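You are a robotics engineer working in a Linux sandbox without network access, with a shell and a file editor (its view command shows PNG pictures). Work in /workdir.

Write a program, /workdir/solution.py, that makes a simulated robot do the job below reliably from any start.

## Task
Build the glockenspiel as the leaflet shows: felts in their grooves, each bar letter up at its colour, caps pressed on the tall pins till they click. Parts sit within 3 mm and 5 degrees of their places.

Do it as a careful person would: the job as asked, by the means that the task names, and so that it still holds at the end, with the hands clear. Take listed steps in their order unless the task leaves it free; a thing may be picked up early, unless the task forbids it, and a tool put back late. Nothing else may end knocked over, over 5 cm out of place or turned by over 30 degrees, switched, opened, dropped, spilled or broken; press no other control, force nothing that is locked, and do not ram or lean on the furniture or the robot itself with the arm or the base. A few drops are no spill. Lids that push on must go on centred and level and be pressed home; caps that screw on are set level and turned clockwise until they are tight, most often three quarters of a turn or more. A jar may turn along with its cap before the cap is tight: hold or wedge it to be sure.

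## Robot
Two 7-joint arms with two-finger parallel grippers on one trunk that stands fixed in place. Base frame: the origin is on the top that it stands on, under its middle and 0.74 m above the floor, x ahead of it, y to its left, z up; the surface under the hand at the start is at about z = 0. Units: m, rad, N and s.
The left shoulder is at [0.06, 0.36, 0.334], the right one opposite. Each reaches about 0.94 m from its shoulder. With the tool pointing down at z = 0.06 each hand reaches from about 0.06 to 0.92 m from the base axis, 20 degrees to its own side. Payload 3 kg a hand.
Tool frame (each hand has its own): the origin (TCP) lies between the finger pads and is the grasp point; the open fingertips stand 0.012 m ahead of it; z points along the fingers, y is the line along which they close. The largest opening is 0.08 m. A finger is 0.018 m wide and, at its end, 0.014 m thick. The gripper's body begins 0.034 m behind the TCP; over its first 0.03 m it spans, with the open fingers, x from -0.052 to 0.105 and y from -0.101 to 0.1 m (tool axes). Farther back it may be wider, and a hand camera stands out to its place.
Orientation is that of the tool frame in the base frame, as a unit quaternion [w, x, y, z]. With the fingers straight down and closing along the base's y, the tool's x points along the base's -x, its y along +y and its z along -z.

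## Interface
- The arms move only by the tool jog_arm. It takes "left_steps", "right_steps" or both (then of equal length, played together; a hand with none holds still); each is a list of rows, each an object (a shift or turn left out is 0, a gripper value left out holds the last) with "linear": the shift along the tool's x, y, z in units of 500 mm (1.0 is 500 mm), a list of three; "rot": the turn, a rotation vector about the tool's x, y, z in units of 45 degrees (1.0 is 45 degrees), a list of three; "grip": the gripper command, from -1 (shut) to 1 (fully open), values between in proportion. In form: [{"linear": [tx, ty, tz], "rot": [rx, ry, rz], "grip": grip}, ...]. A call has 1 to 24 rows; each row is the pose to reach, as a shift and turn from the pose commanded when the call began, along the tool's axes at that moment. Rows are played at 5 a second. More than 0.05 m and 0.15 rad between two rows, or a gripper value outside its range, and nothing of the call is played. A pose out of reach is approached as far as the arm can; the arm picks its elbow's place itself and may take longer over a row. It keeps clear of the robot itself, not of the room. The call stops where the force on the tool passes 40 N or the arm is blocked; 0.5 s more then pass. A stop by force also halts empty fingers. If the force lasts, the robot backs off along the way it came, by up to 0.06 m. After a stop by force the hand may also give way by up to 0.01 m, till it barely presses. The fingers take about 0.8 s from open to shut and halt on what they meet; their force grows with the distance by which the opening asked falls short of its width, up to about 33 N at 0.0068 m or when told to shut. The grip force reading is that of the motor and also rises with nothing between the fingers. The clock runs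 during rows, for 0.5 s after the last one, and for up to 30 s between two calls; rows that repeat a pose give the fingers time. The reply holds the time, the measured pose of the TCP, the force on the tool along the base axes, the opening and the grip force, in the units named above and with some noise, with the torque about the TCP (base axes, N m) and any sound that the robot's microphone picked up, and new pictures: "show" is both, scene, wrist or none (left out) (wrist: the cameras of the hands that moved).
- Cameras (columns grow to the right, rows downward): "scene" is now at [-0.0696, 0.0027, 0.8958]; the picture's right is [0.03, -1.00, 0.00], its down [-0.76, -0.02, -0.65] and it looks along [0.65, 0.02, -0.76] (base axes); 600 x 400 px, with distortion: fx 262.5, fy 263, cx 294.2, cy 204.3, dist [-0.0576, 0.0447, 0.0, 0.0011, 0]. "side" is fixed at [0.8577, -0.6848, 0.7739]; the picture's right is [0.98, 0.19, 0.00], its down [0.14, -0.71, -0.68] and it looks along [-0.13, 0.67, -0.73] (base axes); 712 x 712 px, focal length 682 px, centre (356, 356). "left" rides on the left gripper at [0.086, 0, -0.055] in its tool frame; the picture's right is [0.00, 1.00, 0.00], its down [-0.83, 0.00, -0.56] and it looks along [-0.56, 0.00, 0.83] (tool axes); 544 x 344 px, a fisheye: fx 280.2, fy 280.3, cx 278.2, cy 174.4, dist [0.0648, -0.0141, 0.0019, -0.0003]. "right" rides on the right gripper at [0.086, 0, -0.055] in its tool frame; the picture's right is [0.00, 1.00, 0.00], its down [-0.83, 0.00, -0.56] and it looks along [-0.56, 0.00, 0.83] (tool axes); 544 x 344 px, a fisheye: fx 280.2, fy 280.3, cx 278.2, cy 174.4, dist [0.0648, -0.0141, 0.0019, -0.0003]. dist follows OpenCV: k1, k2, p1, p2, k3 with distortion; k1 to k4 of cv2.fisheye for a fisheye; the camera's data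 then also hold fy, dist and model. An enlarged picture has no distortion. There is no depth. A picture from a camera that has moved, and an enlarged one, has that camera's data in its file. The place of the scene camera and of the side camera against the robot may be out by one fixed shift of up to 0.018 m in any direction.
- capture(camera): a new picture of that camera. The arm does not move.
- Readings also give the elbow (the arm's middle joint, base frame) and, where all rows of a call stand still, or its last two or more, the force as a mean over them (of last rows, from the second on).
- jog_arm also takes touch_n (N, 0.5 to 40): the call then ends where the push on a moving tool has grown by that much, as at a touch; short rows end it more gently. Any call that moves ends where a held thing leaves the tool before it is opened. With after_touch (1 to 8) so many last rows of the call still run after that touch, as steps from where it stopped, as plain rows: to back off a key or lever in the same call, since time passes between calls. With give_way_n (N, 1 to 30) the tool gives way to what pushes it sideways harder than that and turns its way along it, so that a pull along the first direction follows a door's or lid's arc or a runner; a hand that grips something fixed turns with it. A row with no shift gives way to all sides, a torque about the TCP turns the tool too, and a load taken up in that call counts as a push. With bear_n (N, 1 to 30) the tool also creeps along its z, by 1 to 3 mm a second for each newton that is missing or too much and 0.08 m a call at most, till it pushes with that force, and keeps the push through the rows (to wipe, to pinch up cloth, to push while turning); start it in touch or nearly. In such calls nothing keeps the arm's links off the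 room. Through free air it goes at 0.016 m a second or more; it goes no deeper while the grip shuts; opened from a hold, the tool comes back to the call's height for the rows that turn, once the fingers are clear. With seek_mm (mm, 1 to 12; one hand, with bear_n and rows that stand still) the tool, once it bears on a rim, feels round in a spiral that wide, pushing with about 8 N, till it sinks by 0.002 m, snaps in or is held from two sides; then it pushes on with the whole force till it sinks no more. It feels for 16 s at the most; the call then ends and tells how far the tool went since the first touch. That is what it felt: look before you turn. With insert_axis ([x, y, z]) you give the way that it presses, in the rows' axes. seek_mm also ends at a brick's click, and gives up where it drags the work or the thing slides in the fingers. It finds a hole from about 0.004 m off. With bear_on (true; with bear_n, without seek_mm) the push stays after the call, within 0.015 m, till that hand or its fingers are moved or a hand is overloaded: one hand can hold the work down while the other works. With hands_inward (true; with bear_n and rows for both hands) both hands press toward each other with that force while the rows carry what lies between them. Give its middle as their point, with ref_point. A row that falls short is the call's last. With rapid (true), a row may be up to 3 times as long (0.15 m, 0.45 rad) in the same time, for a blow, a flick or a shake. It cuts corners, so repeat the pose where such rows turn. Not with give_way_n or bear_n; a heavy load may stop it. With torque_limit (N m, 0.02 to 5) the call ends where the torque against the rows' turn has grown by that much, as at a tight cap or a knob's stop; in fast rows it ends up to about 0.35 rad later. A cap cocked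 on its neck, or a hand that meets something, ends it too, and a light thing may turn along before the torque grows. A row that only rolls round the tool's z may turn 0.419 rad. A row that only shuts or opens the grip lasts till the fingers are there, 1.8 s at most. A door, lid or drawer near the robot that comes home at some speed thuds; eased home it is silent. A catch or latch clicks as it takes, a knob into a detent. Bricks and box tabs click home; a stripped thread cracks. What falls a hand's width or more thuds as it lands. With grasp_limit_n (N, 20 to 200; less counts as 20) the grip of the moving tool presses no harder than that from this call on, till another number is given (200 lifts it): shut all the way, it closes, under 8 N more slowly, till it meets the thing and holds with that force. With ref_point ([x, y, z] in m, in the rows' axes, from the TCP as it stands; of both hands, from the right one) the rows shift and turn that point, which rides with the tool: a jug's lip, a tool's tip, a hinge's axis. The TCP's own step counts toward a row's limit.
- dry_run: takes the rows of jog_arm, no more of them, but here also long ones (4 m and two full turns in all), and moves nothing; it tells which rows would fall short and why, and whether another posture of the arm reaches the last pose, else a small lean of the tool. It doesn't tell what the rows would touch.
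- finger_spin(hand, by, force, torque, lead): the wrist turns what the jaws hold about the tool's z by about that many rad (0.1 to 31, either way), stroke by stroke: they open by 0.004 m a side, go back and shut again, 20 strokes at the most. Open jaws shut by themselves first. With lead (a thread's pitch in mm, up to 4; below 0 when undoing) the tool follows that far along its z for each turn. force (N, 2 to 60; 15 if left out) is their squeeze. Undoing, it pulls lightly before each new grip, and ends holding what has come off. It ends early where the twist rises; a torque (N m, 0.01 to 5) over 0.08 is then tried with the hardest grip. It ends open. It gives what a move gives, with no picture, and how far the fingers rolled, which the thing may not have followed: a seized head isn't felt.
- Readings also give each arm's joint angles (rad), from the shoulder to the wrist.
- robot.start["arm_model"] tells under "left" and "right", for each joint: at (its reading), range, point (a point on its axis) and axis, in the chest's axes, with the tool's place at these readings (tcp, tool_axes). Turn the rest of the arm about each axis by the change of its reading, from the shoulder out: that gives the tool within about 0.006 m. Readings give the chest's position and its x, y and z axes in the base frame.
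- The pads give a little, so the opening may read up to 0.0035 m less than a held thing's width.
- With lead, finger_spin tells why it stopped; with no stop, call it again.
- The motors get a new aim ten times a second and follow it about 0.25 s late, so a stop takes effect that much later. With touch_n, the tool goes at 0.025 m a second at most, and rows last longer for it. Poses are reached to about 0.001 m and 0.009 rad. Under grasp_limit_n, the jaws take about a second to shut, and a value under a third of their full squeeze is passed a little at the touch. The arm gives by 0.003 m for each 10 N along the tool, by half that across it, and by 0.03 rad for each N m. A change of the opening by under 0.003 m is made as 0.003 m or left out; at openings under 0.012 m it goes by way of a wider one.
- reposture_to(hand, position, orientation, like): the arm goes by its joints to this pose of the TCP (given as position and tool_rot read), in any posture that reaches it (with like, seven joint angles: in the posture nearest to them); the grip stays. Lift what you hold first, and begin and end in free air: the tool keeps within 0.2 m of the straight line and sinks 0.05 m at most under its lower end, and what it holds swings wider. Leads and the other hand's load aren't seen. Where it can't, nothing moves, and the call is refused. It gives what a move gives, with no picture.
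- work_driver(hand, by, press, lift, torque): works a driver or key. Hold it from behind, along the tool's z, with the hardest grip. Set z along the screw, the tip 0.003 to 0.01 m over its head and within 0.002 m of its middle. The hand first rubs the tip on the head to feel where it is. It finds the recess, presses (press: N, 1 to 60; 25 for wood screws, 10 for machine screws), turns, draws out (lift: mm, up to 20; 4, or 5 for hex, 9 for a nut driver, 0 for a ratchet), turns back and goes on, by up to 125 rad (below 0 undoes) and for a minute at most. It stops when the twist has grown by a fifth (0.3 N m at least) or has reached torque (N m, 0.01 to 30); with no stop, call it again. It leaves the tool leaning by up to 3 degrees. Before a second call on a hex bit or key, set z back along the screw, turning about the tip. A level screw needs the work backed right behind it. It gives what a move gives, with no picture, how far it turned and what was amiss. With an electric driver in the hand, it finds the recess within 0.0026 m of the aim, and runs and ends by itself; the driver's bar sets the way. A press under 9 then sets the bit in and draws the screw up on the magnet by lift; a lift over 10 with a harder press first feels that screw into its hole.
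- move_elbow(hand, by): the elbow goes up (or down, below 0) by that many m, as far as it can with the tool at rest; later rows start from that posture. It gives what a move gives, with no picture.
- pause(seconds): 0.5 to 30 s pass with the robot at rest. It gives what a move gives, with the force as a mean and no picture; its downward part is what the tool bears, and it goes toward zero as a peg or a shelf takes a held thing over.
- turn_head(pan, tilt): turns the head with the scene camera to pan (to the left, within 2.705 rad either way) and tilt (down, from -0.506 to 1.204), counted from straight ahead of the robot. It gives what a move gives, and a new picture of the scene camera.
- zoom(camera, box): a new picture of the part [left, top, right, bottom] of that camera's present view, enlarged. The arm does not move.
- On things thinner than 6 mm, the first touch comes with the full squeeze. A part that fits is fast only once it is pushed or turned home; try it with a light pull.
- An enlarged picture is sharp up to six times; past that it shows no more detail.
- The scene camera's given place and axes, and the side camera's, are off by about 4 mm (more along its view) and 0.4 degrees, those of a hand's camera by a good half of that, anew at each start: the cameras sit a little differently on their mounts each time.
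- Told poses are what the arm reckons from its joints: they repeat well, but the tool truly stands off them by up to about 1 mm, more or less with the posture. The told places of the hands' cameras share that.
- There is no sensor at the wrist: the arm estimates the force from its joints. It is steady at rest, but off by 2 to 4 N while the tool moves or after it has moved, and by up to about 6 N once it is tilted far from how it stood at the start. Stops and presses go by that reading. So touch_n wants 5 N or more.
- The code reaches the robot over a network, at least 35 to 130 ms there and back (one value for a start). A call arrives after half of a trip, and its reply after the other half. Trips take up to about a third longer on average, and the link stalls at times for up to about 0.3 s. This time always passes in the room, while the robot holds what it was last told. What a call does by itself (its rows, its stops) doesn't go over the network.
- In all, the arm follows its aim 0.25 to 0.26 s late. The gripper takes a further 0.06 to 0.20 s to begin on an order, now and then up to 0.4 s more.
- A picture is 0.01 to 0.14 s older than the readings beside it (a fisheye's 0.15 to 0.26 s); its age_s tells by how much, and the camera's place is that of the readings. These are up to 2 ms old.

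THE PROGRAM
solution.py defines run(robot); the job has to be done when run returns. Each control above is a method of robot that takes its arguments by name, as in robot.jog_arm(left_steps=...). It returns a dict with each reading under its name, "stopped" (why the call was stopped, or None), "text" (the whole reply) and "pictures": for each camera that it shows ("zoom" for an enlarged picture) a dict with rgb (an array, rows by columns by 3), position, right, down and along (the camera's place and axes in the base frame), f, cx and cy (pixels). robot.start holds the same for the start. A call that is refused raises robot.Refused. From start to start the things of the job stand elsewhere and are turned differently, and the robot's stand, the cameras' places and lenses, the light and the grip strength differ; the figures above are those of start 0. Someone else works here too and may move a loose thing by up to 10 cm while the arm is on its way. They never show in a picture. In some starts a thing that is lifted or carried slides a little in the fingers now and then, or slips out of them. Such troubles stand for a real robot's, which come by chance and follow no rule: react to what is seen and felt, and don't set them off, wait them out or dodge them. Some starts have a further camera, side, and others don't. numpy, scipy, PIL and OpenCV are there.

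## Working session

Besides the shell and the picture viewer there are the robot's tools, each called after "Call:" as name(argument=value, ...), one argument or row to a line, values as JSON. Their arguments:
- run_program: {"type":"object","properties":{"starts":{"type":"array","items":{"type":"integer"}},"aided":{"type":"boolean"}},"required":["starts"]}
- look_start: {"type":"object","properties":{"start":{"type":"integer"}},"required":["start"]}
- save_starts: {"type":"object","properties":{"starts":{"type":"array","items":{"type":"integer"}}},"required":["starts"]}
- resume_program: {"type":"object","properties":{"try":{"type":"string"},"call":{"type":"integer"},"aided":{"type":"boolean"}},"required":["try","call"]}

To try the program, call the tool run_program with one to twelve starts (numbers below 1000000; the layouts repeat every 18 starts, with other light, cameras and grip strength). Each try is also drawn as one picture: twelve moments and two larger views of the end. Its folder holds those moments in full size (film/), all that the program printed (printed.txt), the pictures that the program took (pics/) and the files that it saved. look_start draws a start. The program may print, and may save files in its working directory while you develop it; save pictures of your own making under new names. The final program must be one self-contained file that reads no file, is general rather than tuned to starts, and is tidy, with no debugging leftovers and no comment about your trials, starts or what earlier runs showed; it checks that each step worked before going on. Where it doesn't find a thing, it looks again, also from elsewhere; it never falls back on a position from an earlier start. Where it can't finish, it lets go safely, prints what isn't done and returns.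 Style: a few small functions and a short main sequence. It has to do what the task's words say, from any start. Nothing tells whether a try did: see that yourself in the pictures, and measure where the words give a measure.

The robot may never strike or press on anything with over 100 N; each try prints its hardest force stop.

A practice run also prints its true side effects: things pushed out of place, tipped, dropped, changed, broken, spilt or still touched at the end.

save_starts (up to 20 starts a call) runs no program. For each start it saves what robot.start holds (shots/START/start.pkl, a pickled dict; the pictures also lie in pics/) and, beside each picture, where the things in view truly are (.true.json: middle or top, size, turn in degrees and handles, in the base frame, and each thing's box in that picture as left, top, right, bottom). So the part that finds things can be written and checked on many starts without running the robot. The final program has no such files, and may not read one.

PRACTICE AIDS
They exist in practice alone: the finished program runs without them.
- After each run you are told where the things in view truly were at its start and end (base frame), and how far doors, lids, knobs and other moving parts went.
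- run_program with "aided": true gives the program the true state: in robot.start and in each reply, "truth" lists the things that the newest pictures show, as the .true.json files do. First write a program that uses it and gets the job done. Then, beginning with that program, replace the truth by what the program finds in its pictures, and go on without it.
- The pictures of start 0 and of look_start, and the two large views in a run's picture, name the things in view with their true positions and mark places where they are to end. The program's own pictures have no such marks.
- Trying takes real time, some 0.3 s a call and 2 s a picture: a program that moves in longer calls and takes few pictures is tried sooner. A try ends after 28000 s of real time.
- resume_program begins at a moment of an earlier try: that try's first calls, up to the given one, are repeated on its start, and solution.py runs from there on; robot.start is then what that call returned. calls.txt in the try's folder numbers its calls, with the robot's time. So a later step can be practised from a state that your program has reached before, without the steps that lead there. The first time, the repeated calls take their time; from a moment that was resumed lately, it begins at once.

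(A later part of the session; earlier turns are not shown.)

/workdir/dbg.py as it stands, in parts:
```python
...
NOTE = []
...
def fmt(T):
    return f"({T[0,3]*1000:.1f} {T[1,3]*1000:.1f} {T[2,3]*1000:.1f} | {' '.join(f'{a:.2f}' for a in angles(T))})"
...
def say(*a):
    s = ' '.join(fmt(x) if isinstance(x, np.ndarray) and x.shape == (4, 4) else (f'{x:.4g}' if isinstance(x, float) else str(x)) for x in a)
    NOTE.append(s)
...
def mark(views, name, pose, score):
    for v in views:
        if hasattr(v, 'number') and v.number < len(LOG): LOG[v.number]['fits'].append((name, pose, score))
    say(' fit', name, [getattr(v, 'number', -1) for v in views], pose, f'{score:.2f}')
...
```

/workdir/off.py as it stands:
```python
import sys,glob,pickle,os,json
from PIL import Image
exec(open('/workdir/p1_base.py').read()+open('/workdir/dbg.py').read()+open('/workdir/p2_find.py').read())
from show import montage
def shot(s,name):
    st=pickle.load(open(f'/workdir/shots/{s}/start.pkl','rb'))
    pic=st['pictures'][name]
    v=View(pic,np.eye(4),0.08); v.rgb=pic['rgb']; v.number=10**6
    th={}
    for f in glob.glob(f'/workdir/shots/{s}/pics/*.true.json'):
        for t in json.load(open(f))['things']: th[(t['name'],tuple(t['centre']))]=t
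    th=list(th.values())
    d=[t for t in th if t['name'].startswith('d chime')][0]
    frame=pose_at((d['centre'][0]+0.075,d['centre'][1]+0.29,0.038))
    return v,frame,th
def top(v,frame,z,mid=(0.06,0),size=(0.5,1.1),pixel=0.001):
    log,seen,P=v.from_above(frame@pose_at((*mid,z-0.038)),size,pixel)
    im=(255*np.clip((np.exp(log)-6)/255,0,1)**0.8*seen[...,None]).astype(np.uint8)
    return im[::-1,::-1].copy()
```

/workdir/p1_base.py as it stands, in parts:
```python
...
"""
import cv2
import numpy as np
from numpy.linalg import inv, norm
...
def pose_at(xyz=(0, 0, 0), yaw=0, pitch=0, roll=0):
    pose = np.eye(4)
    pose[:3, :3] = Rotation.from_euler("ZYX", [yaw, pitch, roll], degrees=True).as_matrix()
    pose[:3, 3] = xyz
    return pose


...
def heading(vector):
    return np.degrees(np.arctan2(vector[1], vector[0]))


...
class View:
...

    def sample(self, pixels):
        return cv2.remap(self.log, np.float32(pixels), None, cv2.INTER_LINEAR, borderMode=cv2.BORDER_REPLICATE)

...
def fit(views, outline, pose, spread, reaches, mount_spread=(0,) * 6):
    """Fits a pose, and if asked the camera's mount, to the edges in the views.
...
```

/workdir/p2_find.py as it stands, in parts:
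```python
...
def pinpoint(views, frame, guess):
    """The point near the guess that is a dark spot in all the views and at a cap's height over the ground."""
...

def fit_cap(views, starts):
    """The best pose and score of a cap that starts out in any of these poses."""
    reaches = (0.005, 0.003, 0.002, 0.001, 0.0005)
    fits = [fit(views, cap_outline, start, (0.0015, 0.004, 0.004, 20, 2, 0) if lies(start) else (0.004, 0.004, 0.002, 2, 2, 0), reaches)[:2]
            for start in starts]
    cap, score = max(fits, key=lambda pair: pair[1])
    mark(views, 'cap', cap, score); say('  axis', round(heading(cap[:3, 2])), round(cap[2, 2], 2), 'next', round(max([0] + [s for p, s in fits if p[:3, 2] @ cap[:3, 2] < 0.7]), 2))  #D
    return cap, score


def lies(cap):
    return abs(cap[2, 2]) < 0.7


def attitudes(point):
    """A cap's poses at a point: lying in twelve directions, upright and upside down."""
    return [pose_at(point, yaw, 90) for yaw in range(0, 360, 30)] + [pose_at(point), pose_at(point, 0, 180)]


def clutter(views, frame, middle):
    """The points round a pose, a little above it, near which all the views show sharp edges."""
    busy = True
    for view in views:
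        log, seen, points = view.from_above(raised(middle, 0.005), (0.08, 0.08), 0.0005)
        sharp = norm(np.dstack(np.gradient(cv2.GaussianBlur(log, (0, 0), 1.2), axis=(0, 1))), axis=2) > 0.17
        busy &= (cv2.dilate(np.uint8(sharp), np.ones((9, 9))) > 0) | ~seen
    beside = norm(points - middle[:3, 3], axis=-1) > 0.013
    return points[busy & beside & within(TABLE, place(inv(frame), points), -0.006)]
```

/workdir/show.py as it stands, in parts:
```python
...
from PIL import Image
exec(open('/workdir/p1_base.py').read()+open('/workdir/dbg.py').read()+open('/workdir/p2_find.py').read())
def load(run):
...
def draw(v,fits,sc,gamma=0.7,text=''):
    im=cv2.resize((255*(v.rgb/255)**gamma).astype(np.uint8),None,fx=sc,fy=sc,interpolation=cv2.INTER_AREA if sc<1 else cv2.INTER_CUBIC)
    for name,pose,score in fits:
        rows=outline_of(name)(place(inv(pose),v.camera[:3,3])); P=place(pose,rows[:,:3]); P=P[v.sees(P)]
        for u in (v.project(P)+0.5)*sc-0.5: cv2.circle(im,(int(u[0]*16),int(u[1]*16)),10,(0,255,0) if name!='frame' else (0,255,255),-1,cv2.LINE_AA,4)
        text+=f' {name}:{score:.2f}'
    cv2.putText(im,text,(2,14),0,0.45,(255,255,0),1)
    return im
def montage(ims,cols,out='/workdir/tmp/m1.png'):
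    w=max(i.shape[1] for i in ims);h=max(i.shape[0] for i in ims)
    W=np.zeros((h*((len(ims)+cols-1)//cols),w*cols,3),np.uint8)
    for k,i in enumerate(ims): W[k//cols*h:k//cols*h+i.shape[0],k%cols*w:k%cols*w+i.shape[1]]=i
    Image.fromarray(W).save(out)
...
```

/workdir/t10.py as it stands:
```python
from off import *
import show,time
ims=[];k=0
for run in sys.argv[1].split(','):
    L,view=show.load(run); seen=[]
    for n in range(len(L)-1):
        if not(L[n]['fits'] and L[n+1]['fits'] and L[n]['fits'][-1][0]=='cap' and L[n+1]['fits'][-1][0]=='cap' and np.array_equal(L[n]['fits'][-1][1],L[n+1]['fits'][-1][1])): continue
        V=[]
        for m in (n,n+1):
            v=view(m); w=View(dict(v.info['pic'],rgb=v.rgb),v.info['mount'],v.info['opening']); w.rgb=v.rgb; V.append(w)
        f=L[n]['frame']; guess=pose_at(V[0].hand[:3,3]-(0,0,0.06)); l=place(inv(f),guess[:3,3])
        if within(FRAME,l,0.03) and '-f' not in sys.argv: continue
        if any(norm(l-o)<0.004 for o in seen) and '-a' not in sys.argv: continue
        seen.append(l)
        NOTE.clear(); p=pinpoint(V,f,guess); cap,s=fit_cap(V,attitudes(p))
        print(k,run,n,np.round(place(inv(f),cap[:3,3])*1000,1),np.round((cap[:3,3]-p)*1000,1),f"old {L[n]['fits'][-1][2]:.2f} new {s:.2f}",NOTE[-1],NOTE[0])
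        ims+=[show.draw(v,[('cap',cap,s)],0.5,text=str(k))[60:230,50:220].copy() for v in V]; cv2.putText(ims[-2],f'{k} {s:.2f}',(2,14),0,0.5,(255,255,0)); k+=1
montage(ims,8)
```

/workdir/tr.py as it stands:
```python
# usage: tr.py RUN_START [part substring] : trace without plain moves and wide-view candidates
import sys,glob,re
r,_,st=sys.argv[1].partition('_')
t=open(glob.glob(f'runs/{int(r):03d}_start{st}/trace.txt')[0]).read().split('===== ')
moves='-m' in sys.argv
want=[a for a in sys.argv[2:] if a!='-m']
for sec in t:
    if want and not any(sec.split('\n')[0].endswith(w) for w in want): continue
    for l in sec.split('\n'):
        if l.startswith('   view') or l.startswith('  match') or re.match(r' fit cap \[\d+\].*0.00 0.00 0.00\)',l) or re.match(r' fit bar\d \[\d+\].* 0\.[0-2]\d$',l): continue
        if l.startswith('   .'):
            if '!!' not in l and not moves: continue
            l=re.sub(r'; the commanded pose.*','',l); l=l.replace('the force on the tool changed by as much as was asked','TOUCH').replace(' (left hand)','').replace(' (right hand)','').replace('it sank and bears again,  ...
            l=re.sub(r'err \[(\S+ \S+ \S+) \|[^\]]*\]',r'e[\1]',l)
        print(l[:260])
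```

View /workdir/tmp/m1.png

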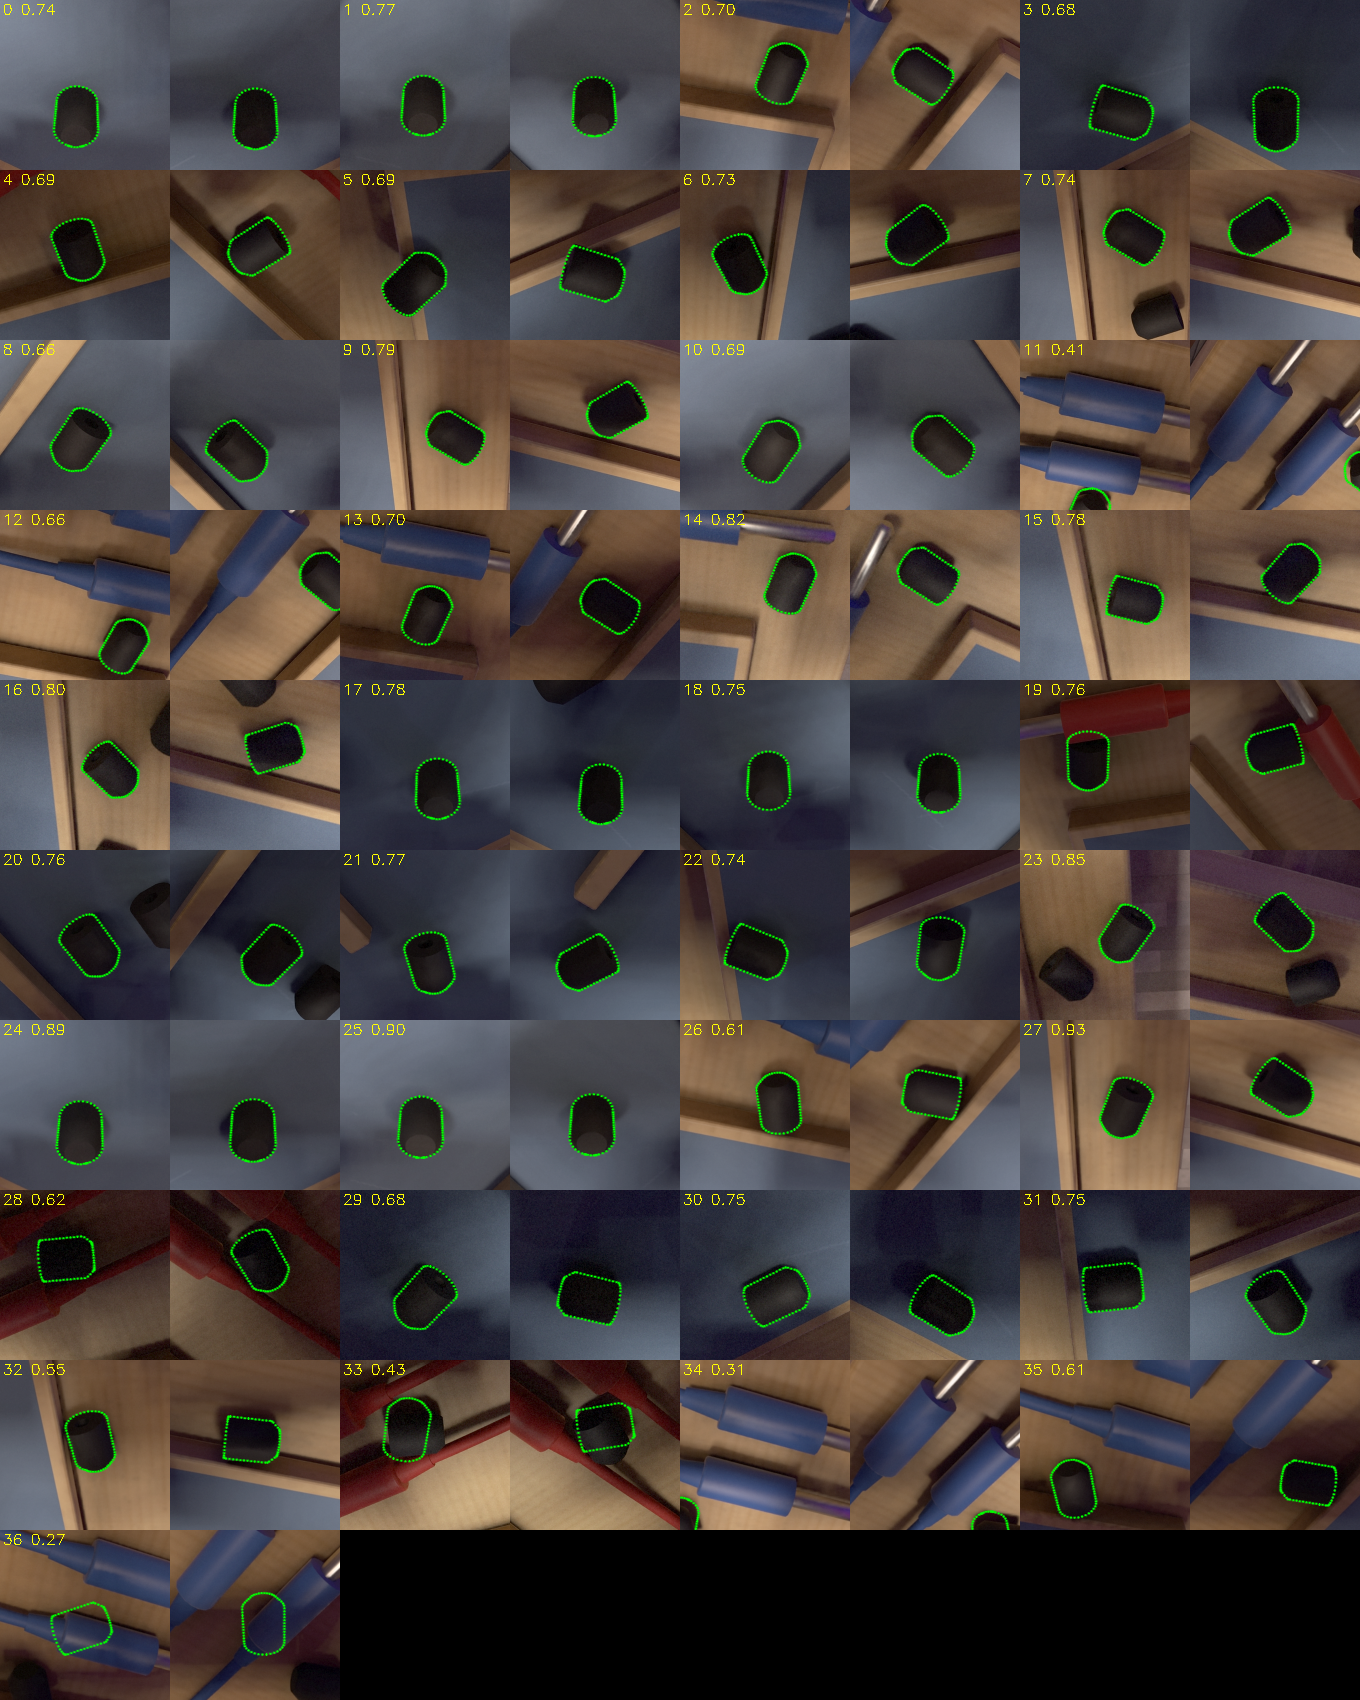

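```bash
cd /workdir && python3 tr.py 9_0 "cap of high C" -m | sed -n 1,48p | cut -c1-150
```

```text
the cap of high C
   . 339.9 l (695.3 308.2 259.6 | 0.01 7.68 0.12) e[-0.34 -0.30 1.03] w 0.08 F [-0.3, -1.1, -0.4]  
   . 343.1 l (756.2 210.1 75.7 | 34.66 0.00 0.00) e[-0.33 -0.13 -0.31] w 0.04 F [-0.6, -1.7, 0.1]  
   . 346.3 l (756.2 210.0 75.9 | -34.80 -0.08 0.14) e[0.08 -0.49 -0.15] w 0.04 F [0.4, -0.3, -0.1]  
  pinpoint 0.91
 fit cap [56, 57] (757.9 208.6 18.0 | 180.00 0.01 179.49) 0.74
  local [162.5 200.2 -20.5] axis 88 -1 next 0.36
  plan (0.02, '(757.9 208.6 27.0 | -0.00 0.00 0.00)', (0, 0, 0, 1))
   . 348.8 l (757.5 209.0 49.4 | 0.11 0.11 -0.23) e[-0.43 0.37 0.37] w 0.0211 F [-1.0, -1.0, -0.2]  
   . 350.6 l (758.4 208.8 26.8 | 0.00 0.23 0.23) e[0.47 0.17 -0.23] w 0.0211 F [-1.0, -0.5, -0.8] {'touch_n': 7} 
   . 352.1 l (758.1 209.1 27.5 | 0.00 0.23 0.23) e[-0.30 0.30 0.70] w 0.0115 F [-0.9, -0.3, 0.1]  
   . 353.1 l (758.1 209.7 52.0 | 0.00 0.23 0.23) e[0.00 0.60 -0.51] w 0.0115 F [-0.5, -0.8, -1.3]  
   . 355.1 l (595.1 298.2 41.7 | 0.11 0.00 -0.11) e[-0.43 -0.38 -0.80] w 0.0115 F [-0.6, -1.2, 0.0]  
   . 356.5 l (596.1 298.2 30.6 | -0.34 -0.00 -0.11) e[0.57 -0.38 0.10] w 0.0112 F [-0.6, -1.1, -1.0] {'touch_n': 6} 
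   . 357.7 l (596.1 298.3 30.6 | -0.34 -0.00 -0.11) e[-0.00 0.10 0.00] w 0.0214 F [-0.9, -0.8, -0.8]  
   . 359 l (595.4 298.2 100.6 | -0.34 -0.00 -0.23) e[-0.70 -0.10 0.10] w 0.0214 F [-0.8, -1.4, -0.8]  
   . 361.6 l (595.8 298.6 79.9 | 34.80 -0.11 -0.03) e[0.23 -0.14 0.40] w 0.0403 F [-0.5, -2.0, 0.6]  
   . 364.8 l (595.9 298.6 79.6 | -34.66 0.00 0.00) e[0.37 0.25 0.10] w 0.0403 F [-0.9, -1.2, -0.1]  
  pinpoint 0.84
 fit cap [58, 59] (595.7 298.2 17.9 | -180.00 -0.38 179.99) 0.76
  local [  0.3 289.6 -20.6] axis 179 -1 next 0.5
   . 368.2 l (600.3 298.1 39.9 | 0.19 45.03 0.45) e[0.24 -0.08 -0.14] w 0.0223 F [0.0, -0.4, -1.3]  
   . 369.7 l (600.5 297.9 26.1 | -0.21 44.92 -0.21) e[-0.47 -0.28 0.85] w 0.0223 F [-0.7, -0.9, 2.0] {'touch_n': 7} 
   . 370.9 l (600.8 298.4 26.1 | -0.36 44.77 -0.27) e[0.21 0.50 0.21] w 0.0115 F [0.2, 0.1, 1.2]  
   . 374.1 l (594.5 297.6 39.0 | 0.13 -29.66 -0.03) e[-1.21 -0.97 -0.15] w 0.0115 F [-0.1, -1.5, -0.1]  
   . 375.7 l (595.5 299.4 29.2 | 0.06 -30.13 0.22) e[-0.24 0.83 -0.47] w 0.0115 F [-0.5, -0.8, -0.1] {'touch_n': 6} 
   . 376.9 l (595.5 299.4 29.1 | 0.06 -30.13 0.22) e[-0.05 -0.00 -0.09] w 0.0223 F [-0.4, -0.7, 0.1]  
   . 378.1 l (595.6 300.0 100.8 | 0.06 -30.13 0.22) e[0.22 0.60 0.18] w 0.0223 F [-0.6, -1.0, 0.4]  
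   . 381.5 l (595.7 297.9 79.4 | 34.55 0.00 0.00) e[-0.20 -0.68 -0.13] w 0.0403 F [-0.8, -0.8, -0.3]  
   . 384.7 l (595.9 298.6 79.8 | -34.55 0.00 0.00) e[0.30 0.25 0.31] w 0.0403 F [0.0, -0.9, -0.6]  
  pinpoint 0.69
 fit cap [60, 61] (595.2 303.4 19.3 | 0.46 89.84 179.54) 0.40
  local [ -0.3 294.8 -19.2] axis -179 -0 next 0.3
   . 385.9 l (594.9 298.3 100.2 | -34.55 0.00 0.00) e[-0.85 -0.35 -0.29] w 0.0403 F [0.6, -1.6, -0.7]  
   . 388.8 l (695.4 308.3 258.3 | -0.35 7.91 -0.14) e[-0.10 -0.12 -0.20] w 0.08 F [1.4, -1.6, 0.2]  
   . 393.2 l (648.0 89.8 125.8 | -87.41 0.00 0.00) e[0.18 0.84 0.25] w 0.04 F [-0.8, -0.4, -0.4]  
   . 396.3 l (647.1 89.8 125.5 | -157.74 0.13 -0.09) e[0.15 0.17 0.03] w 0.04 F [1.1, -1.8, 0.8]  
  pinpoint 0.69
 fit cap [63, 64] (648.7 80.7 57.5 | -0.88 89.84 0.88) 0.34
  local [53.4 72.2 18.9] axis -2 0 next 0.32
   . 400.4 l (646.1 125.1 125.9 | -78.55 -0.31 -0.19) e[-0.69 -0.14 0.36] w 0.04 F [0.9, -2.7, -0.7]  
   . 403.6 l (646.6 124.9 125.8 | -148.57 0.22 0.06) e[-0.48 -0.19 0.32] w 0.04 F [1.2, -1.7, 0.5]  
  pinpoint 0.84
 fit cap [65, 66] (654.8 78.9 60.4 | 97.12 89.81 -7.12) 0.31
  local [59.5 70.4 21.9] axis 104 0 next 0.31
   . 407.5 l (772.5 416.3 76.3 | -78.56 0.12 -0.40) e[0.99 -0.32 0.24] w 0.04 F [0.7, -1.5, -1.7]  
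   . 410.6 l (773.7 417.3 75.4 | -148.53 0.33 0.09) e[-0.88 0.66 -0.61] w 0.04 F [-0.4, 0.0, 0.4]  
  pinpoint 0.91
```

```bash
cd /workdir && python3 tr.py 9_9 "far felt" -m | sed -n 1,42p | cut -c1-150
```

```text
the far felt
   . 105.9 r (653.6 -10.8 258.3 | 0.01 8.14 0.12) e[-0.60 -0.25 -0.37] w 0.08 F [0.1, -0.4, 0.1]  
 fit felt [19] (566.0 10.6 44.3 | 86.92 0.00 0.00) 0.95
 fit felt [19] (768.2 10.0 18.5 | 89.94 0.00 0.00) 0.96
  off seat [1.17 -0.20 -1.32 | 0.00 0.00 0.09]
  off seat [11.80 -202.16 -27.11 | 0.00 0.00 3.10]
   . 110.8 r (769.2 -62.2 91.6 | 90.08 0.08 -0.08) e[-0.21 -1.08 1.06] w 0.0262 F [1.6, -0.3, 1.4]  
 fit felt [20, 19] (768.3 9.8 18.4 | 90.05 -0.16 -0.00) 0.70
  off seat [-7.71 -145.41 -26.28 | -0.00 -0.16 -3.14]
   . 114.4 r (768.5 -62.7 29.8 | 90.00 0.08 -0.08) e[-0.47 -0.08 -0.35] w 0.0262 F [0.3, -0.2, 2.9] {'touch_n': 7} 
   . 115.6 r (768.6 -62.7 29.9 | 90.00 0.08 -0.08) e[-0.00 -0.10 0.10] w 0.0084 F [0.5, 0.0, 3.0]  
   . 116.8 r (768.5 -62.3 99.7 | 90.00 0.16 0.00) e[0.40 0.10 -0.93] w 0.0084 F [1.9, -1.9, 1.0]  
   . 119.2 r (626.2 -62.7 78.6 | 93.08 -0.08 -0.08) e[-0.18 0.56 0.97] w 0.0084 F [1.3, -0.6, 1.2]  
 fit felt [21] (622.3 9.2 66.5 | 93.22 -0.56 -0.03) 0.83
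  in hand (72.0 0.0 -12.3 | 0.07 -0.38 -0.00)
   . 121.7 r (627.9 -59.2 61.0 | 93.26 0.10 7.79) e[0.97 -0.87 0.11] w 0.0084 F [-0.1, -0.4, 3.9] {'touch_n': 7} 
   . 125 r (626.9 -63.5 56.3 | 93.00 0.48 0.34) e[-1.07 -0.18 -0.11] w 0.0084 F [2.8, -1.9, 1.6]  
  depth -0.1002
   . 125.8 r (626.7 -61.9 58.3 | 93.08 0.57 -0.23) e[0.54 -0.07 -0.10] w 0.0084 F [1.7, -2.2, -1.0]  
   . 127.1 r (626.7 -61.9 58.3 | 93.08 0.57 -0.23) e[0.00 0.00 0.00] w 0.0182 F [1.8, -2.1, -0.6]  
   . 128.1 r (626.2 -61.8 100.7 | 93.08 0.66 -0.31) e[0.13 0.49 0.04] w 0.0182 F [2.0, -0.5, -0.6]  
   . 132.1 r (622.9 9.0 175.8 | 3.32 -0.01 0.23) e[0.14 -0.40 0.14] w 0.08 F [1.8, -0.6, -0.3]  
   . 136.2 r (626.4 -62.5 117.8 | 93.00 0.24 0.09) e[0.02 0.32 0.14] w 0.0262 F [1.6, 0.0, 3.2]  
 fit felt [23, 22] (622.3 8.2 44.1 | 93.59 -0.88 -0.00) 0.60
  off seat [-1.17 0.52 -0.57 | 0.00 -0.88 0.40]
   . 139.7 r (626.9 -63.5 54.8 | 93.49 -1.30 -0.04) e[0.26 -0.08 -0.17] w 0.0262 F [-1.2, 0.8, 1.6] {'touch_n': 7} 
   . 140.9 r (627.0 -63.5 54.8 | 93.32 -1.30 -0.04) e[-0.01 -0.10 0.00] w 0.0169 F [-0.9, 0.9, 1.6]  
MISSED the fingers are 17 mm apart, not 10
   . 142.2 r (627.0 -63.6 54.8 | 93.81 -1.30 -0.04) e[-0.10 0.01 0.00] w 0.0251 F [-1.3, 0.3, 1.2]  
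   . 143.2 r (627.0 -64.1 100.6 | 93.81 -1.30 -0.04) e[-0.50 0.03 -0.03] w 0.0251 F [1.6, -0.6, 0.2]  
   . 147.4 r (654.3 -9.2 258.7 | -0.02 8.02 -0.23) e[0.02 1.33 0.07] w 0.08 F [2.9, -1.6, -1.2]  
 fit felt [24] (622.0 10.1 44.4 | 93.19 0.00 0.00) 0.96
 fit felt [24] (622.0 10.3 44.5 | 93.20 0.00 0.00) 0.95
 fit felt [24] (565.6 10.7 44.4 | 86.90 0.00 0.00) 0.97
 fit felt [24] (565.0 -3.3 45.6 | 86.91 0.00 0.00) 0.87
  off seat [3.78 -56.13 -1.20 | 0.00 0.00 6.36]
  off seat [1.26 0.15 -1.22 | 0.00 0.00 0.07]
  off seat [-12.69 0.06 0.01 | 0.00 0.00 0.08]
   . 152.3 r (626.1 -62.0 116.1 | 92.92 -0.09 0.24) e[-0.19 -0.11 -0.37] w 0.0256 F [2.1, 0.8, 0.6]  
 fit felt [25, 24] (622.2 8.2 43.5 | 93.50 -1.68 -0.00) 0.62
  off seat [-1.24 0.56 -1.16 | -0.00 -1.68 0.31]
   . 155.8 r (626.7 -63.9 53.6 | 93.41 -1.53 -0.29) e[0.10 -0.05 0.21] w 0.0256 F [0.3, -0.5, 2.0] {'touch_n': 7} 
```

```bash
cd /workdir && python3 - <<'E'
s=open('p2_find.py').read()
a=s.index('def fit_cap'); b=s.index('def clutter')
s=s[:a]+'''def lies(cap):
    return abs(cap[2, 2]) < 0.7


def fit_cap(views, point):
    """The pose and score of the cap that lies or stands at about this point and at just its height."""
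    def fitted(start, views, reach, reaches):
        spread = (0.0003, reach, reach, 5000 * reach, 2, 0) if lies(start) else (reach, reach, 0.0003, 2, 2, 0)
        return fit(views, cap_outline, start, spread, reaches)[:2]

    starts = [pose_at(point + (x, y, 0.001 if pitch == 0 else -0.0005), yaw, pitch)
              for x, y in ((0, 0), (0.005, 0), (-0.005, 0), (0, 0.005), (0, -0.005))
              for yaw, pitch in ((0, 0), (0, 90), (45, 90), (90, 90), (135, 90))]
    rough = sorted((fitted(start, views, 0.004, (0.004, 0.002, 0.002)) for start in starts), key=lambda pair: -pair[1])
    fits = []
    for start in [pose @ pose_at(roll=roll) for pose, _ in rough[:4] for roll in (0, 180)]:
        cap, _ = fitted(start, views, 0.002, (0.002, 0.001, 0.0005))
        score = np.mean([fitted(cap, [view], 0.0004, (0.001, 0.0005))[1] for view in views])
        fits.append((cap, score - 0.1 * max(0, abs(cap[2, 3] - point[2]) / 0.001 - 1.5)))
    cap, score = max(fits, key=lambda pair: pair[1])
    mark(views, 'cap', cap, score); say('  axis', round(heading(cap[:3, 2])), round(cap[2, 2], 2), 'next', round(max([0] + [s for p, s in fits if p[:3, 2] @ cap[:3, 2] < 0.7]), 2))  #D
    return cap, score


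'''+s[b:]
open('p2_find.py','w').write(s)
s=open('t10.py').read().replace('attitudes(p)','p').replace("p=pinpoint(V,f,guess);","p=pinpoint(V,f,guess); t0=time.time();").replace("NOTE[-1],NOTE[0])","NOTE[-1],f'{time.time()-t0:.1f}s')")
open('t10.py','w').write(s)
E
python3 t10.py 9_0,9_3,9_14
```

```text
0 9_0 56 [162.5 200.2 -17.8] [1.9 0.3 0.7] old 0.74 new 0.88   axis 30 1 next 0.87 0.6s
1 9_0 58 [ 2.000e-01  2.896e+02 -1.790e+01] [1.6 0.3 0.6] old 0.76 new 0.88   axis 39 1 next 0.71 0.6s
2 9_0 67 [181.6 417.  -31.4] [ 0.8  2.1 -0.9] old 0.42 new 0.73   axis 83 0 next 0.46 0.6s
3 9_0 70 [ 179.2 -203.8  -19.7] [ 6.6  1.1 -1.2] old 0.42 new 0.80   axis 36 0 next 0.62 0.6s
4 9_0 74 [ 111.1 -411.1  -31.4] [-1.   1.9 -0.9] old 0.39 new 0.71   axis 87 0.01 next 0.54 0.6s
5 9_0 86 [ 199.5 -365.4  -19.2] [ 1.7  3.2 -0.7] old 0.41 new 0.85   axis -137 -0.01 next 0.66 0.6s
6 9_0 102 [ 215.  -233.3  -31.3] [-0.4  2.4 -0.8] old 0.48 new 0.75   axis 116 -0.01 next 0.52 0.6s
7 9_0 105 [221.9 272.5 -31.3] [ 0.2 -0.2 -0.8] old 0.79 new 0.83   axis 142 -0.03 next 0.56 0.6s
8 9_0 110 [  1.7 266.8 -19.3] [ 6.1  1.8 -0.8] old 0.36 new 0.81   axis 5 0.02 next 0.52 0.6s
9 9_0 112 [221.7 272.6 -31.2] [ 1.1 -1.1 -0.7] old 0.45 new 0.84   axis 142 -0.03 next 0.61 0.6s
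10 9_0 152 [-50.3 303.3 -19.5] [ 5.8  2.1 -1. ] old 0.43 new 0.75   axis -173 0.01 next 0.52 0.6s
11 9_0 189 [181.5 419.  -31.5] [-1.6 -5.  -1. ] old 0.27 new 0.43   axis 84 -0.03 next 0.41 0.6s
12 9_0 191 [181.5 416.7 -31.6] [-1.3 -4.8 -1.1] old 0.36 new 0.66   axis 82 -0 next 0.48 0.6s
13 9_0 205 [181.9 417.2 -30.4] [-0.3 -1.7  0.1] old 0.41 new 0.71   axis 83 0.01 next 0.53 0.6s
14 9_3 57 [214.2 422.  -31.4] [ 0.8  2.1 -0.9] old 0.43 new 0.87   axis 81 0.02 next 0.55 0.6s
15 9_3 59 [220.5 226.3 -31.4] [ 1.9 -2.5 -0.9] old 0.46 new 0.83   axis -25 0 next 0.6 0.6s
16 9_3 61 [220.6 274.3 -31.7] [ 1.3 -2.2 -1.2] old 0.42 new 0.83   axis -51 0.02 next 0.55 0.6s
17 9_3 64 [ 162.6 -200.4  -18.4] [1.6 0.4 0.1] old 0.76 new 0.87   axis -28 1 next 0.42 0.6s
18 9_3 66 [-1.000e-01 -2.895e+02 -1.820e+01] [ 2.4 -0.5  0.3] old 0.74 new 0.88   axis -26 1 next 0.61 0.6s
19 9_3 77 [ 190.5 -425.4  -31.4] [-0.1 -0.8 -0.9] old 0.76 new 0.78   axis 77 -0.02 next 0.51 0.6s
20 9_3 82 [   1.  -307.5  -19.5] [ 0.1  0.2 -1. ] old 0.36 new 0.81   axis -2 0.01 next 0.57 0.6s
21 9_3 98 [ 133.3 -231.9  -19.5] [ 5.7 -2.  -1. ] old 0.33 new 0.83   axis -22 0.02 next 0.51 0.6s
22 9_3 100 [ 190.2 -323.9  -19.4] [-3.4  1.9 -0.9] old 0.42 new 0.80   axis 149 0 next 0.52 0.6s
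23 9_3 117 [241.8 291.2 -31.1] [-0.8 -4.5 -0.6] old 0.43 new 0.91   axis -123 0.02 next 0.59 0.6s
24 9_14 55 [163.3 199.9 -18.1] [ 0.4 -0.2  0.4] old 0.87 new 0.92   axis -48 1 next 0.59 0.6s
25 9_14 57 [  0.3 289.9 -17.8] [1.5 1.  0.7] old 0.91 new 0.94   axis 18 1 next 0.89 0.6s
26 9_14 63 [159.7 409.9 -31.3] [ 0.1 -1.1 -0.8] old 0.41 new 0.64   axis 110 0.01 next 0.55 0.6s
27 9_14 65 [223.  304.1 -31.2] [ 0.4 -1.2 -0.7] old 0.46 new 0.95   axis -108 -0 next 0.6 0.6s
28 9_14 74 [ 125.4 -458.6  -29.3] [0.4 0.7 1.2] old 0.49 new 0.52   axis -179 1 next 0.48 0.6s
29 9_14 86 [ 124.9 -289.6  -19.5] [ 5.  -2.2 -1. ] old 0.44 new 0.70   axis -72 0.02 next 0.49 0.6s
30 9_14 98 [ 180.3 -203.3  -19.2] [ 4.9  2.9 -0.7] old 0.43 new 0.81   axis 87 0.01 next 0.6 0.6s
31 9_14 112 [ 189.  -316.9  -19.4] [-3.   3.  -0.9] old 0.44 new 0.72   axis -176 -0 next 0.59 0.6s
32 9_14 128 [214.1 235.  -30.6] [-2.3 -0.3 -0.1] old 0.46 new 0.58   axis -86 -0.02 next 0.39 0.6s
33 9_14 149 [ 124.1 -455.3  -31.1] [-0.7  5.7 -0.6] old 0.46 new 0.51   axis -180 0.02 next 0.47 0.6s
34 9_14 175 [159.5 413.4 -31.2] [-3.2 -2.8 -0.7] old 0.37 new 0.28   axis 74 0 next 0.27 0.6s
35 9_14 197 [160.  410.2 -30.9] [ 0.1 -6.4 -0.4] old 0.35 new 0.71   axis 111 0.02 next 0.57 0.6s
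36 9_14 213 [174.5 437.8 -30.7] [ 2.5 -6.5 -0.2] old 0.43 new 0.37   axis 175 -0.02 next 0.37 0.6s
```

```bash
cd /workdir && python3 - <<'E'
s=open('p2_find.py').read()
a=s.index('def fit_cap'); b=s.index('def clutter')
s=s[:a]+'''def fit_cap(views, point):
    """The pose and score of the cap near a point. Only its height tells which end of a standing one is up."""
    def fitted(start, reaches):
        spread = (0.0005, 0.004, 0.004, 20, 2, 0) if lies(start) else (0.004, 0.004, 0.002, 2, 2, 0)
        cap = fit(views, cap_outline, start, spread, reaches)[0]
        score = np.mean([fit([view], cap_outline, cap, (0.0004,) * 3 + (2, 2, 0), reaches[-2:])[1] for view in views])
        return cap, score - (0 if lies(cap) else 100 * max(0, abs(cap[2, 3] - point[2] - 0.0006) - 0.0006))

    fits = [fitted(pose_at(point + (x, y, 0), yaw, pitch), (0.004, 0.003, 0.002, 0.001, 0.0005))
            for x, y in ((0, 0), (0.005, 0), (-0.005, 0), (0, 0.005), (0, -0.005))
            for yaw, pitch in ((0, 0), (0, 90), (45, 90), (90, 90), (135, 90))]
    fits += [fitted(cap @ pose_at(roll=180), (0.002, 0.002, 0.001, 0.0005)) for cap, _ in fits]
    cap, score = max(fits, key=lambda pair: pair[1])
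    mark(views, 'cap', cap, score); say('  axis', round(heading(cap[:3, 2])), round(cap[2, 2], 2), 'next', round(max([0] + [s for p, s in fits if p[:3, 2] @ cap[:3, 2] < 0.7]), 2))  #D
    return cap, score


'''+s[b:]
open('p2_find.py','w').write(s)
s=open('t10.py').read().replace("ims=[];k=0","ims=[];k=0;np.set_printoptions(suppress=True)")
open('t10.py','w').write(s)
E
python3 t10.py 9_0,9_3,9_14 | cut -d' ' -f1,4- | sed 's/old [0-9.]* //'
```

```text
0 [162.5 200.2 -17.9] [1.9 0.3 0.6] new 0.88   axis -40 1 next 0.67 1.8s
1 [  0.3 289.6 -18. ] [1.6 0.3 0.5] new 0.88   axis 32 1 next 0.67 1.8s
2 [181.6 417.  -31.4] [ 0.8  2.1 -0.9] new 0.73   axis 83 0 next 0.58 1.8s
3 [ 179.1 -203.9  -19.6] [ 6.5  1.1 -1.1] new 0.82   axis 36 0.01 next 0.6 1.9s
4 [ 111.2 -411.1  -31.3] [-1.   1.9 -0.8] new 0.71   axis 87 0.01 next 0.55 1.8s
5 [ 199.5 -365.3  -19.3] [ 1.7  3.2 -0.8] new 0.86   axis -137 -0.01 next 0.69 1.8s
6 [ 215.1 -233.3  -31.3] [-0.4  2.5 -0.8] new 0.76   axis 117 -0 next 0.52 1.9s
7 [222.  272.6 -31.3] [ 0.2 -0.2 -0.8] new 0.85   axis 142 -0.03 next 0.56 1.7s
8 [  1.7 266.9 -19.2] [ 6.1  1.8 -0.7] new 0.83   axis 5 0.02 next 0.52 1.9s
9 [221.7 272.6 -31.2] [ 1.1 -1.1 -0.7] new 0.86   axis 142 -0.02 next 0.63 1.7s
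10 [-50.3 303.3 -19.5] [ 5.8  2.1 -1. ] new 0.74   axis -173 0.01 next 0.52 1.7s
11 [181.2 416.6 -31.4] [-1.8 -7.4 -0.9] new 0.63   axis 83 -0.01 next 0.41 1.7s
12 [181.5 416.7 -31.6] [-1.3 -4.8 -1.1] new 0.66   axis 82 -0 next 0.47 1.7s
13 [181.9 417.2 -30.2] [-0.2 -1.6  0.3] new 0.73   axis 82 0.01 next 0.55 1.7s
14 [214.2 422.  -31.5] [ 0.8  2.1 -1. ] new 0.87   axis 80 0.01 next 0.56 1.8s
15 [220.5 226.3 -31.4] [ 1.8 -2.5 -0.9] new 0.83   axis -24 0.01 next 0.61 1.8s
16 [220.6 274.2 -31.8] [ 1.2 -2.2 -1.3] new 0.83   axis -51 0.04 next 0.52 1.8s
17 [ 162.7 -200.4  -18.5] [1.7 0.3 0. ] new 0.86   axis -21 1 next 0.59 1.8s
18 [  -0.  -289.5  -18.3] [ 2.4 -0.5  0.2] new 0.87   axis 40 1 next 0.63 1.9s
19 [ 190.5 -425.4  -31.4] [-0.1 -0.8 -0.9] new 0.79   axis 77 -0.02 next 0.5 1.8s
20 [   1.  -307.5  -19.5] [ 0.   0.2 -1. ] new 0.82   axis -3 0.01 next 0.56 1.9s
21 [ 133.3 -231.9  -19.5] [ 5.7 -2.  -1. ] new 0.85   axis -23 0.02 next 0.5 1.8s
22 [ 190.2 -323.9  -19.4] [-3.4  1.9 -0.9] new 0.81   axis 149 0 next 0.6 1.8s
23 [241.8 291.2 -31.1] [-0.8 -4.5 -0.6] new 0.92   axis -123 0.03 next 0.59 1.7s
24 [163.4 199.9 -18.1] [ 0.5 -0.2  0.4] new 0.92   axis -30 1 next 0.69 1.7s
25 [  0.4 289.9 -17.8] [1.5 1.  0.7] new 0.94   axis 13 1 next 0.74 1.7s
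26 [159.7 409.8 -31.1] [ 0.2 -1.2 -0.6] new 0.65   axis 109 0 next 0.58 1.7s
27 [223.  304.2 -31.2] [ 0.4 -1.2 -0.7] new 0.95   axis -108 0 next 0.61 1.7s
28 [ 123.6 -457.9  -30.9] [-1.4  1.4 -0.4] new 0.52   axis 145 -0.01 next 0.51 1.7s
29 [ 124.3 -289.8  -19.5] [ 4.4 -2.4 -1. ] new 0.72   axis -76 -0 next 0.49 1.7s
30 [ 180.3 -203.3  -19.2] [ 4.9  2.9 -0.7] new 0.82   axis 87 0.01 next 0.6 1.7s
31 [ 188.8 -316.8  -19.8] [-3.2  3.1 -1.3] new 0.80   axis -174 0.04 next 0.58 1.7s
32 [214.1 235.  -30.6] [-2.3 -0.3 -0.1] new 0.58   axis -85 -0.03 next 0.4 1.7s
33 [ 124.  -455.5  -31.1] [-0.9  5.6 -0.6] new 0.49   axis -179 0.01 next 0.49 1.7s
34 [161.6 409.1 -29.6] [-1.  -7.1  0.9] new 0.34   axis -84 0.02 next 0.3 1.8s
35 [160.  410.2 -30.8] [ 0.1 -6.3 -0.3] new 0.72   axis 111 0.01 next 0.66 1.7s
36 [174.5 438.3 -29.8] [ 2.6 -6.1  0.7] new 0.39   axis 175 -0.01 next 0.37 1.7s
```

```bash
cd /workdir && cat > t11.py <<'E'
from off import *
import show
L,view=show.load('9_14'); ims=[]
for n in (74,75,149,150):
    v=view(n); f=v.info['frame']; true=f@pose_at((0.1238,-0.4566,-0.031),167,90)
    im=show.draw(v,[],1.0,gamma=0.5,text=f"{n} {v.info['arm']}")[90:450,90:450].copy(); ims.append(im)
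    print(n,v.info['arm'],fmt(v.hand))
montage(ims,4)
E
python3 t11.py
```

```text
74 right (717.1 -438.5 77.0 | 70.20 -0.06 -0.00)
75 right (717.7 -439.3 75.0 | 140.09 0.08 0.09)
149 right (719.9 -440.3 74.6 | 70.36 -0.30 0.14)
150 right (719.2 -440.3 75.5 | 140.36 0.02 0.02)
```

View /workdir/tmp/m1.png

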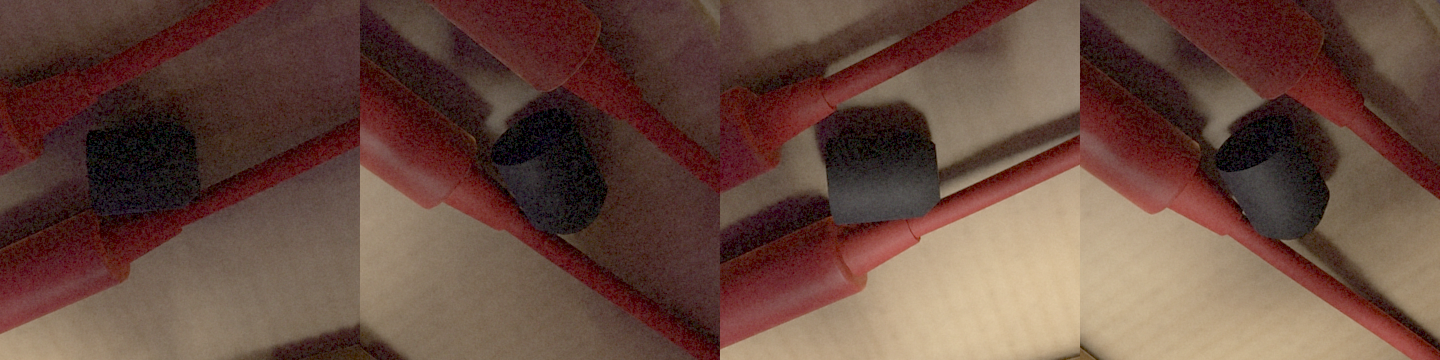

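```bash
cd /workdir && python3 - <<'E'
s=open('p1_base.py').read()
s=s.replace('''    def sample(self, pixels):''','''    def brightness(self):
        """The same view in the grey of its brightest channel, in which black stands out from any colour."""
        grey = copy(self)
        grey.log = np.dstack([cv2.GaussianBlur(self.log.max(axis=-1), (0, 0), 0.7)] * 3)
        return grey

    def sample(self, pixels):''').replace("import cv2\n","from copy import copy\n\nimport cv2\n",1)
open('p1_base.py','w').write(s)
s=open('t10.py').read().replace("cap,s=fit_cap(V,p)","cap,s=fit_cap([v.brightness() for v in V],p)")
open('t10.py','w').write(s)
E
python3 t10.py 9_0,9_3,9_14 | sed 's/\[.*\]//; s/old [0-9.]* //' | awk '{printf "%s:%s/%s(%s) ", $1,$5,$10,$7} END{print ""}'; python3 t10.py 9_14 -f | awk '{print $0}' | grep -o "\[[^]]*\] \[.*new [0-9.]*" | sed 's/\] \[.*new/]/' | tr '\n' ' ' | cut -c1-1800
```

```text
0:0.87/0.65(7) 1:0.86/0.64(41) 2:0.75/0.58(83) 3:0.79/0.56(36) 4:0.78/0.56(87) 5:0.85/0.65(-137) 6:0.79/0.52(117) 7:0.88/0.54(142) 8:0.80/0.5(5) 9:0.88/0.6(142) 10:0.68/0.49(-173) 11:0.68/0.59(83) 12:0.67/0.43(82) 13:0.81/0.57(83) 14:0.90/0.56(80) 15:0.87/0.58(-24) 16:0.88/0.56(-51) 17:0.86/0.59(-16) 18:0.86/0.62(31) 19:0.74/0.46(77) 20:0.80/0.54(-3) 21:0.83/0.48(-23) 22:0.80/0.55(149) 23:0.95/0.6(-123) 24:0.89/0.66(-14) 25:0.92/0.72(32) 26:0.71/0.6(110) 27:0.96/0.6(-108) 28:0.73/0.54(167) 29:0.72/0.46(-73) 30:0.79/0.56(87) 31:0.78/0.59(-173) 32:0.70/0.39(-80) 33:0.49/0.45(175) 34:0.37/0.33(177) 35:0.77/0.67(111) 36:0.40/0.38(-5) 
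[163.3 199.9 -18.1] 0.89 [  0.3 289.9 -17.7] 0.92 [-33.7 125.8  29.4] 0.61 [159.7 409.8 -31.3] 0.71 [223.  304.1 -31.2] 0.96 [ 48.8 110.5  25.2] 0.29 [ 59.3 -75.   25.4] 0.42 [ 62.1 -39.1  26. ] 0.44 [ 123.7 -456.2  -31.7] 0.73 [36.9 74.2 26.3] 0.36 [47.2 74.1 25.8] 0.38 [-40.5  74.5  26.1] 0.34 [47.3 -1.9 25.4] 0.41 [ 124.9 -289.6  -19.6] 0.72 [-53.   -1.3  25.1] 0.39 [-2.3 80.8 25.7] 0.44 [  1.9 113.7  25.9] 0.33 [ 6.9 73.1 25.2] 0.33 [ 180.3 -203.3  -19.2] 0.79 [  57.7 -110.6   24.8] 0.37 [ 46.  -38.8  26.2] 0.43 [ 71.  -70.6  25. ] 0.39 [  66.  -107.    25.8] 0.35 [-68.9 -73.3  24.3] 0.39 [ 188.8 -316.7  -19.8] 0.78 [  9.3 105.8  25.5] 0.42 [  77.1 -150.3  -19.2] 0.52 [  73.7 -173.3  -18.4] 0.49 [  53.9 -140.7    7.6] 0.42 [51.2 73.7 25.4] 0.35 [  5.4 149.7  24.6] 0.40 [213.8 234.7 -31.1] 0.70 [-56.4 -38.8  25.4] 0.43 [-68.5 -37.9  24.5] 0.44 [ -77.3 -141.2  -19.1] 0.49 [45.   2.4 25.6] 0.36 [45.4  2.  24.9] 0.37 [52.8 34.6 25.7] 0.33 [-45.6 -74.9  26.4] 0.39 [  70.1 -172.9  -18.4] 0.53 [ 123.7 -455.7  -31.7] 0.49 [-33.5 126.6  29.5] 0.62 [ 34.2 152.2  26.1] 0.36 [ 34.  143.2   8. ] 0.41 [-33.7 126.5  29.1] 0.59 [  52.9 -139.8    8.1] 0.51 [  70.1 -159.9  -18.2] 0.49 [-56.2   7.   25.4] 0.25 [  0.6 149.9  24.2] 0.37 [160.5 410.9 -31.7] 0.37 [ 56.  -74.4  25.3] 0.32 [-45.8  77.8  25. ] 0.30 [41.6 69.1 25.4] 0.40 [-42.7 119.1  25.4] 0.31 [ 42.  116.   24.8] 0.29 [ 54.8 -33.8  25.5] 0.38 [  52.9 -142.9    7.7] 0.54 [ 77.2 167.3 -18.7] 0.33 [160.  410.1 -30.9] 0.77 [-37.4  74.4  25.5] 0.31 [ 39.  106.4  24.8] 0.39 [ -1.7 111.8  24.9] 0.39 [ 45.4 -74.3  25.2] 0.32 [ 43.9 -38.1  25.7] 0.35 [174.6 436.9 -30.5] 0.40 
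```

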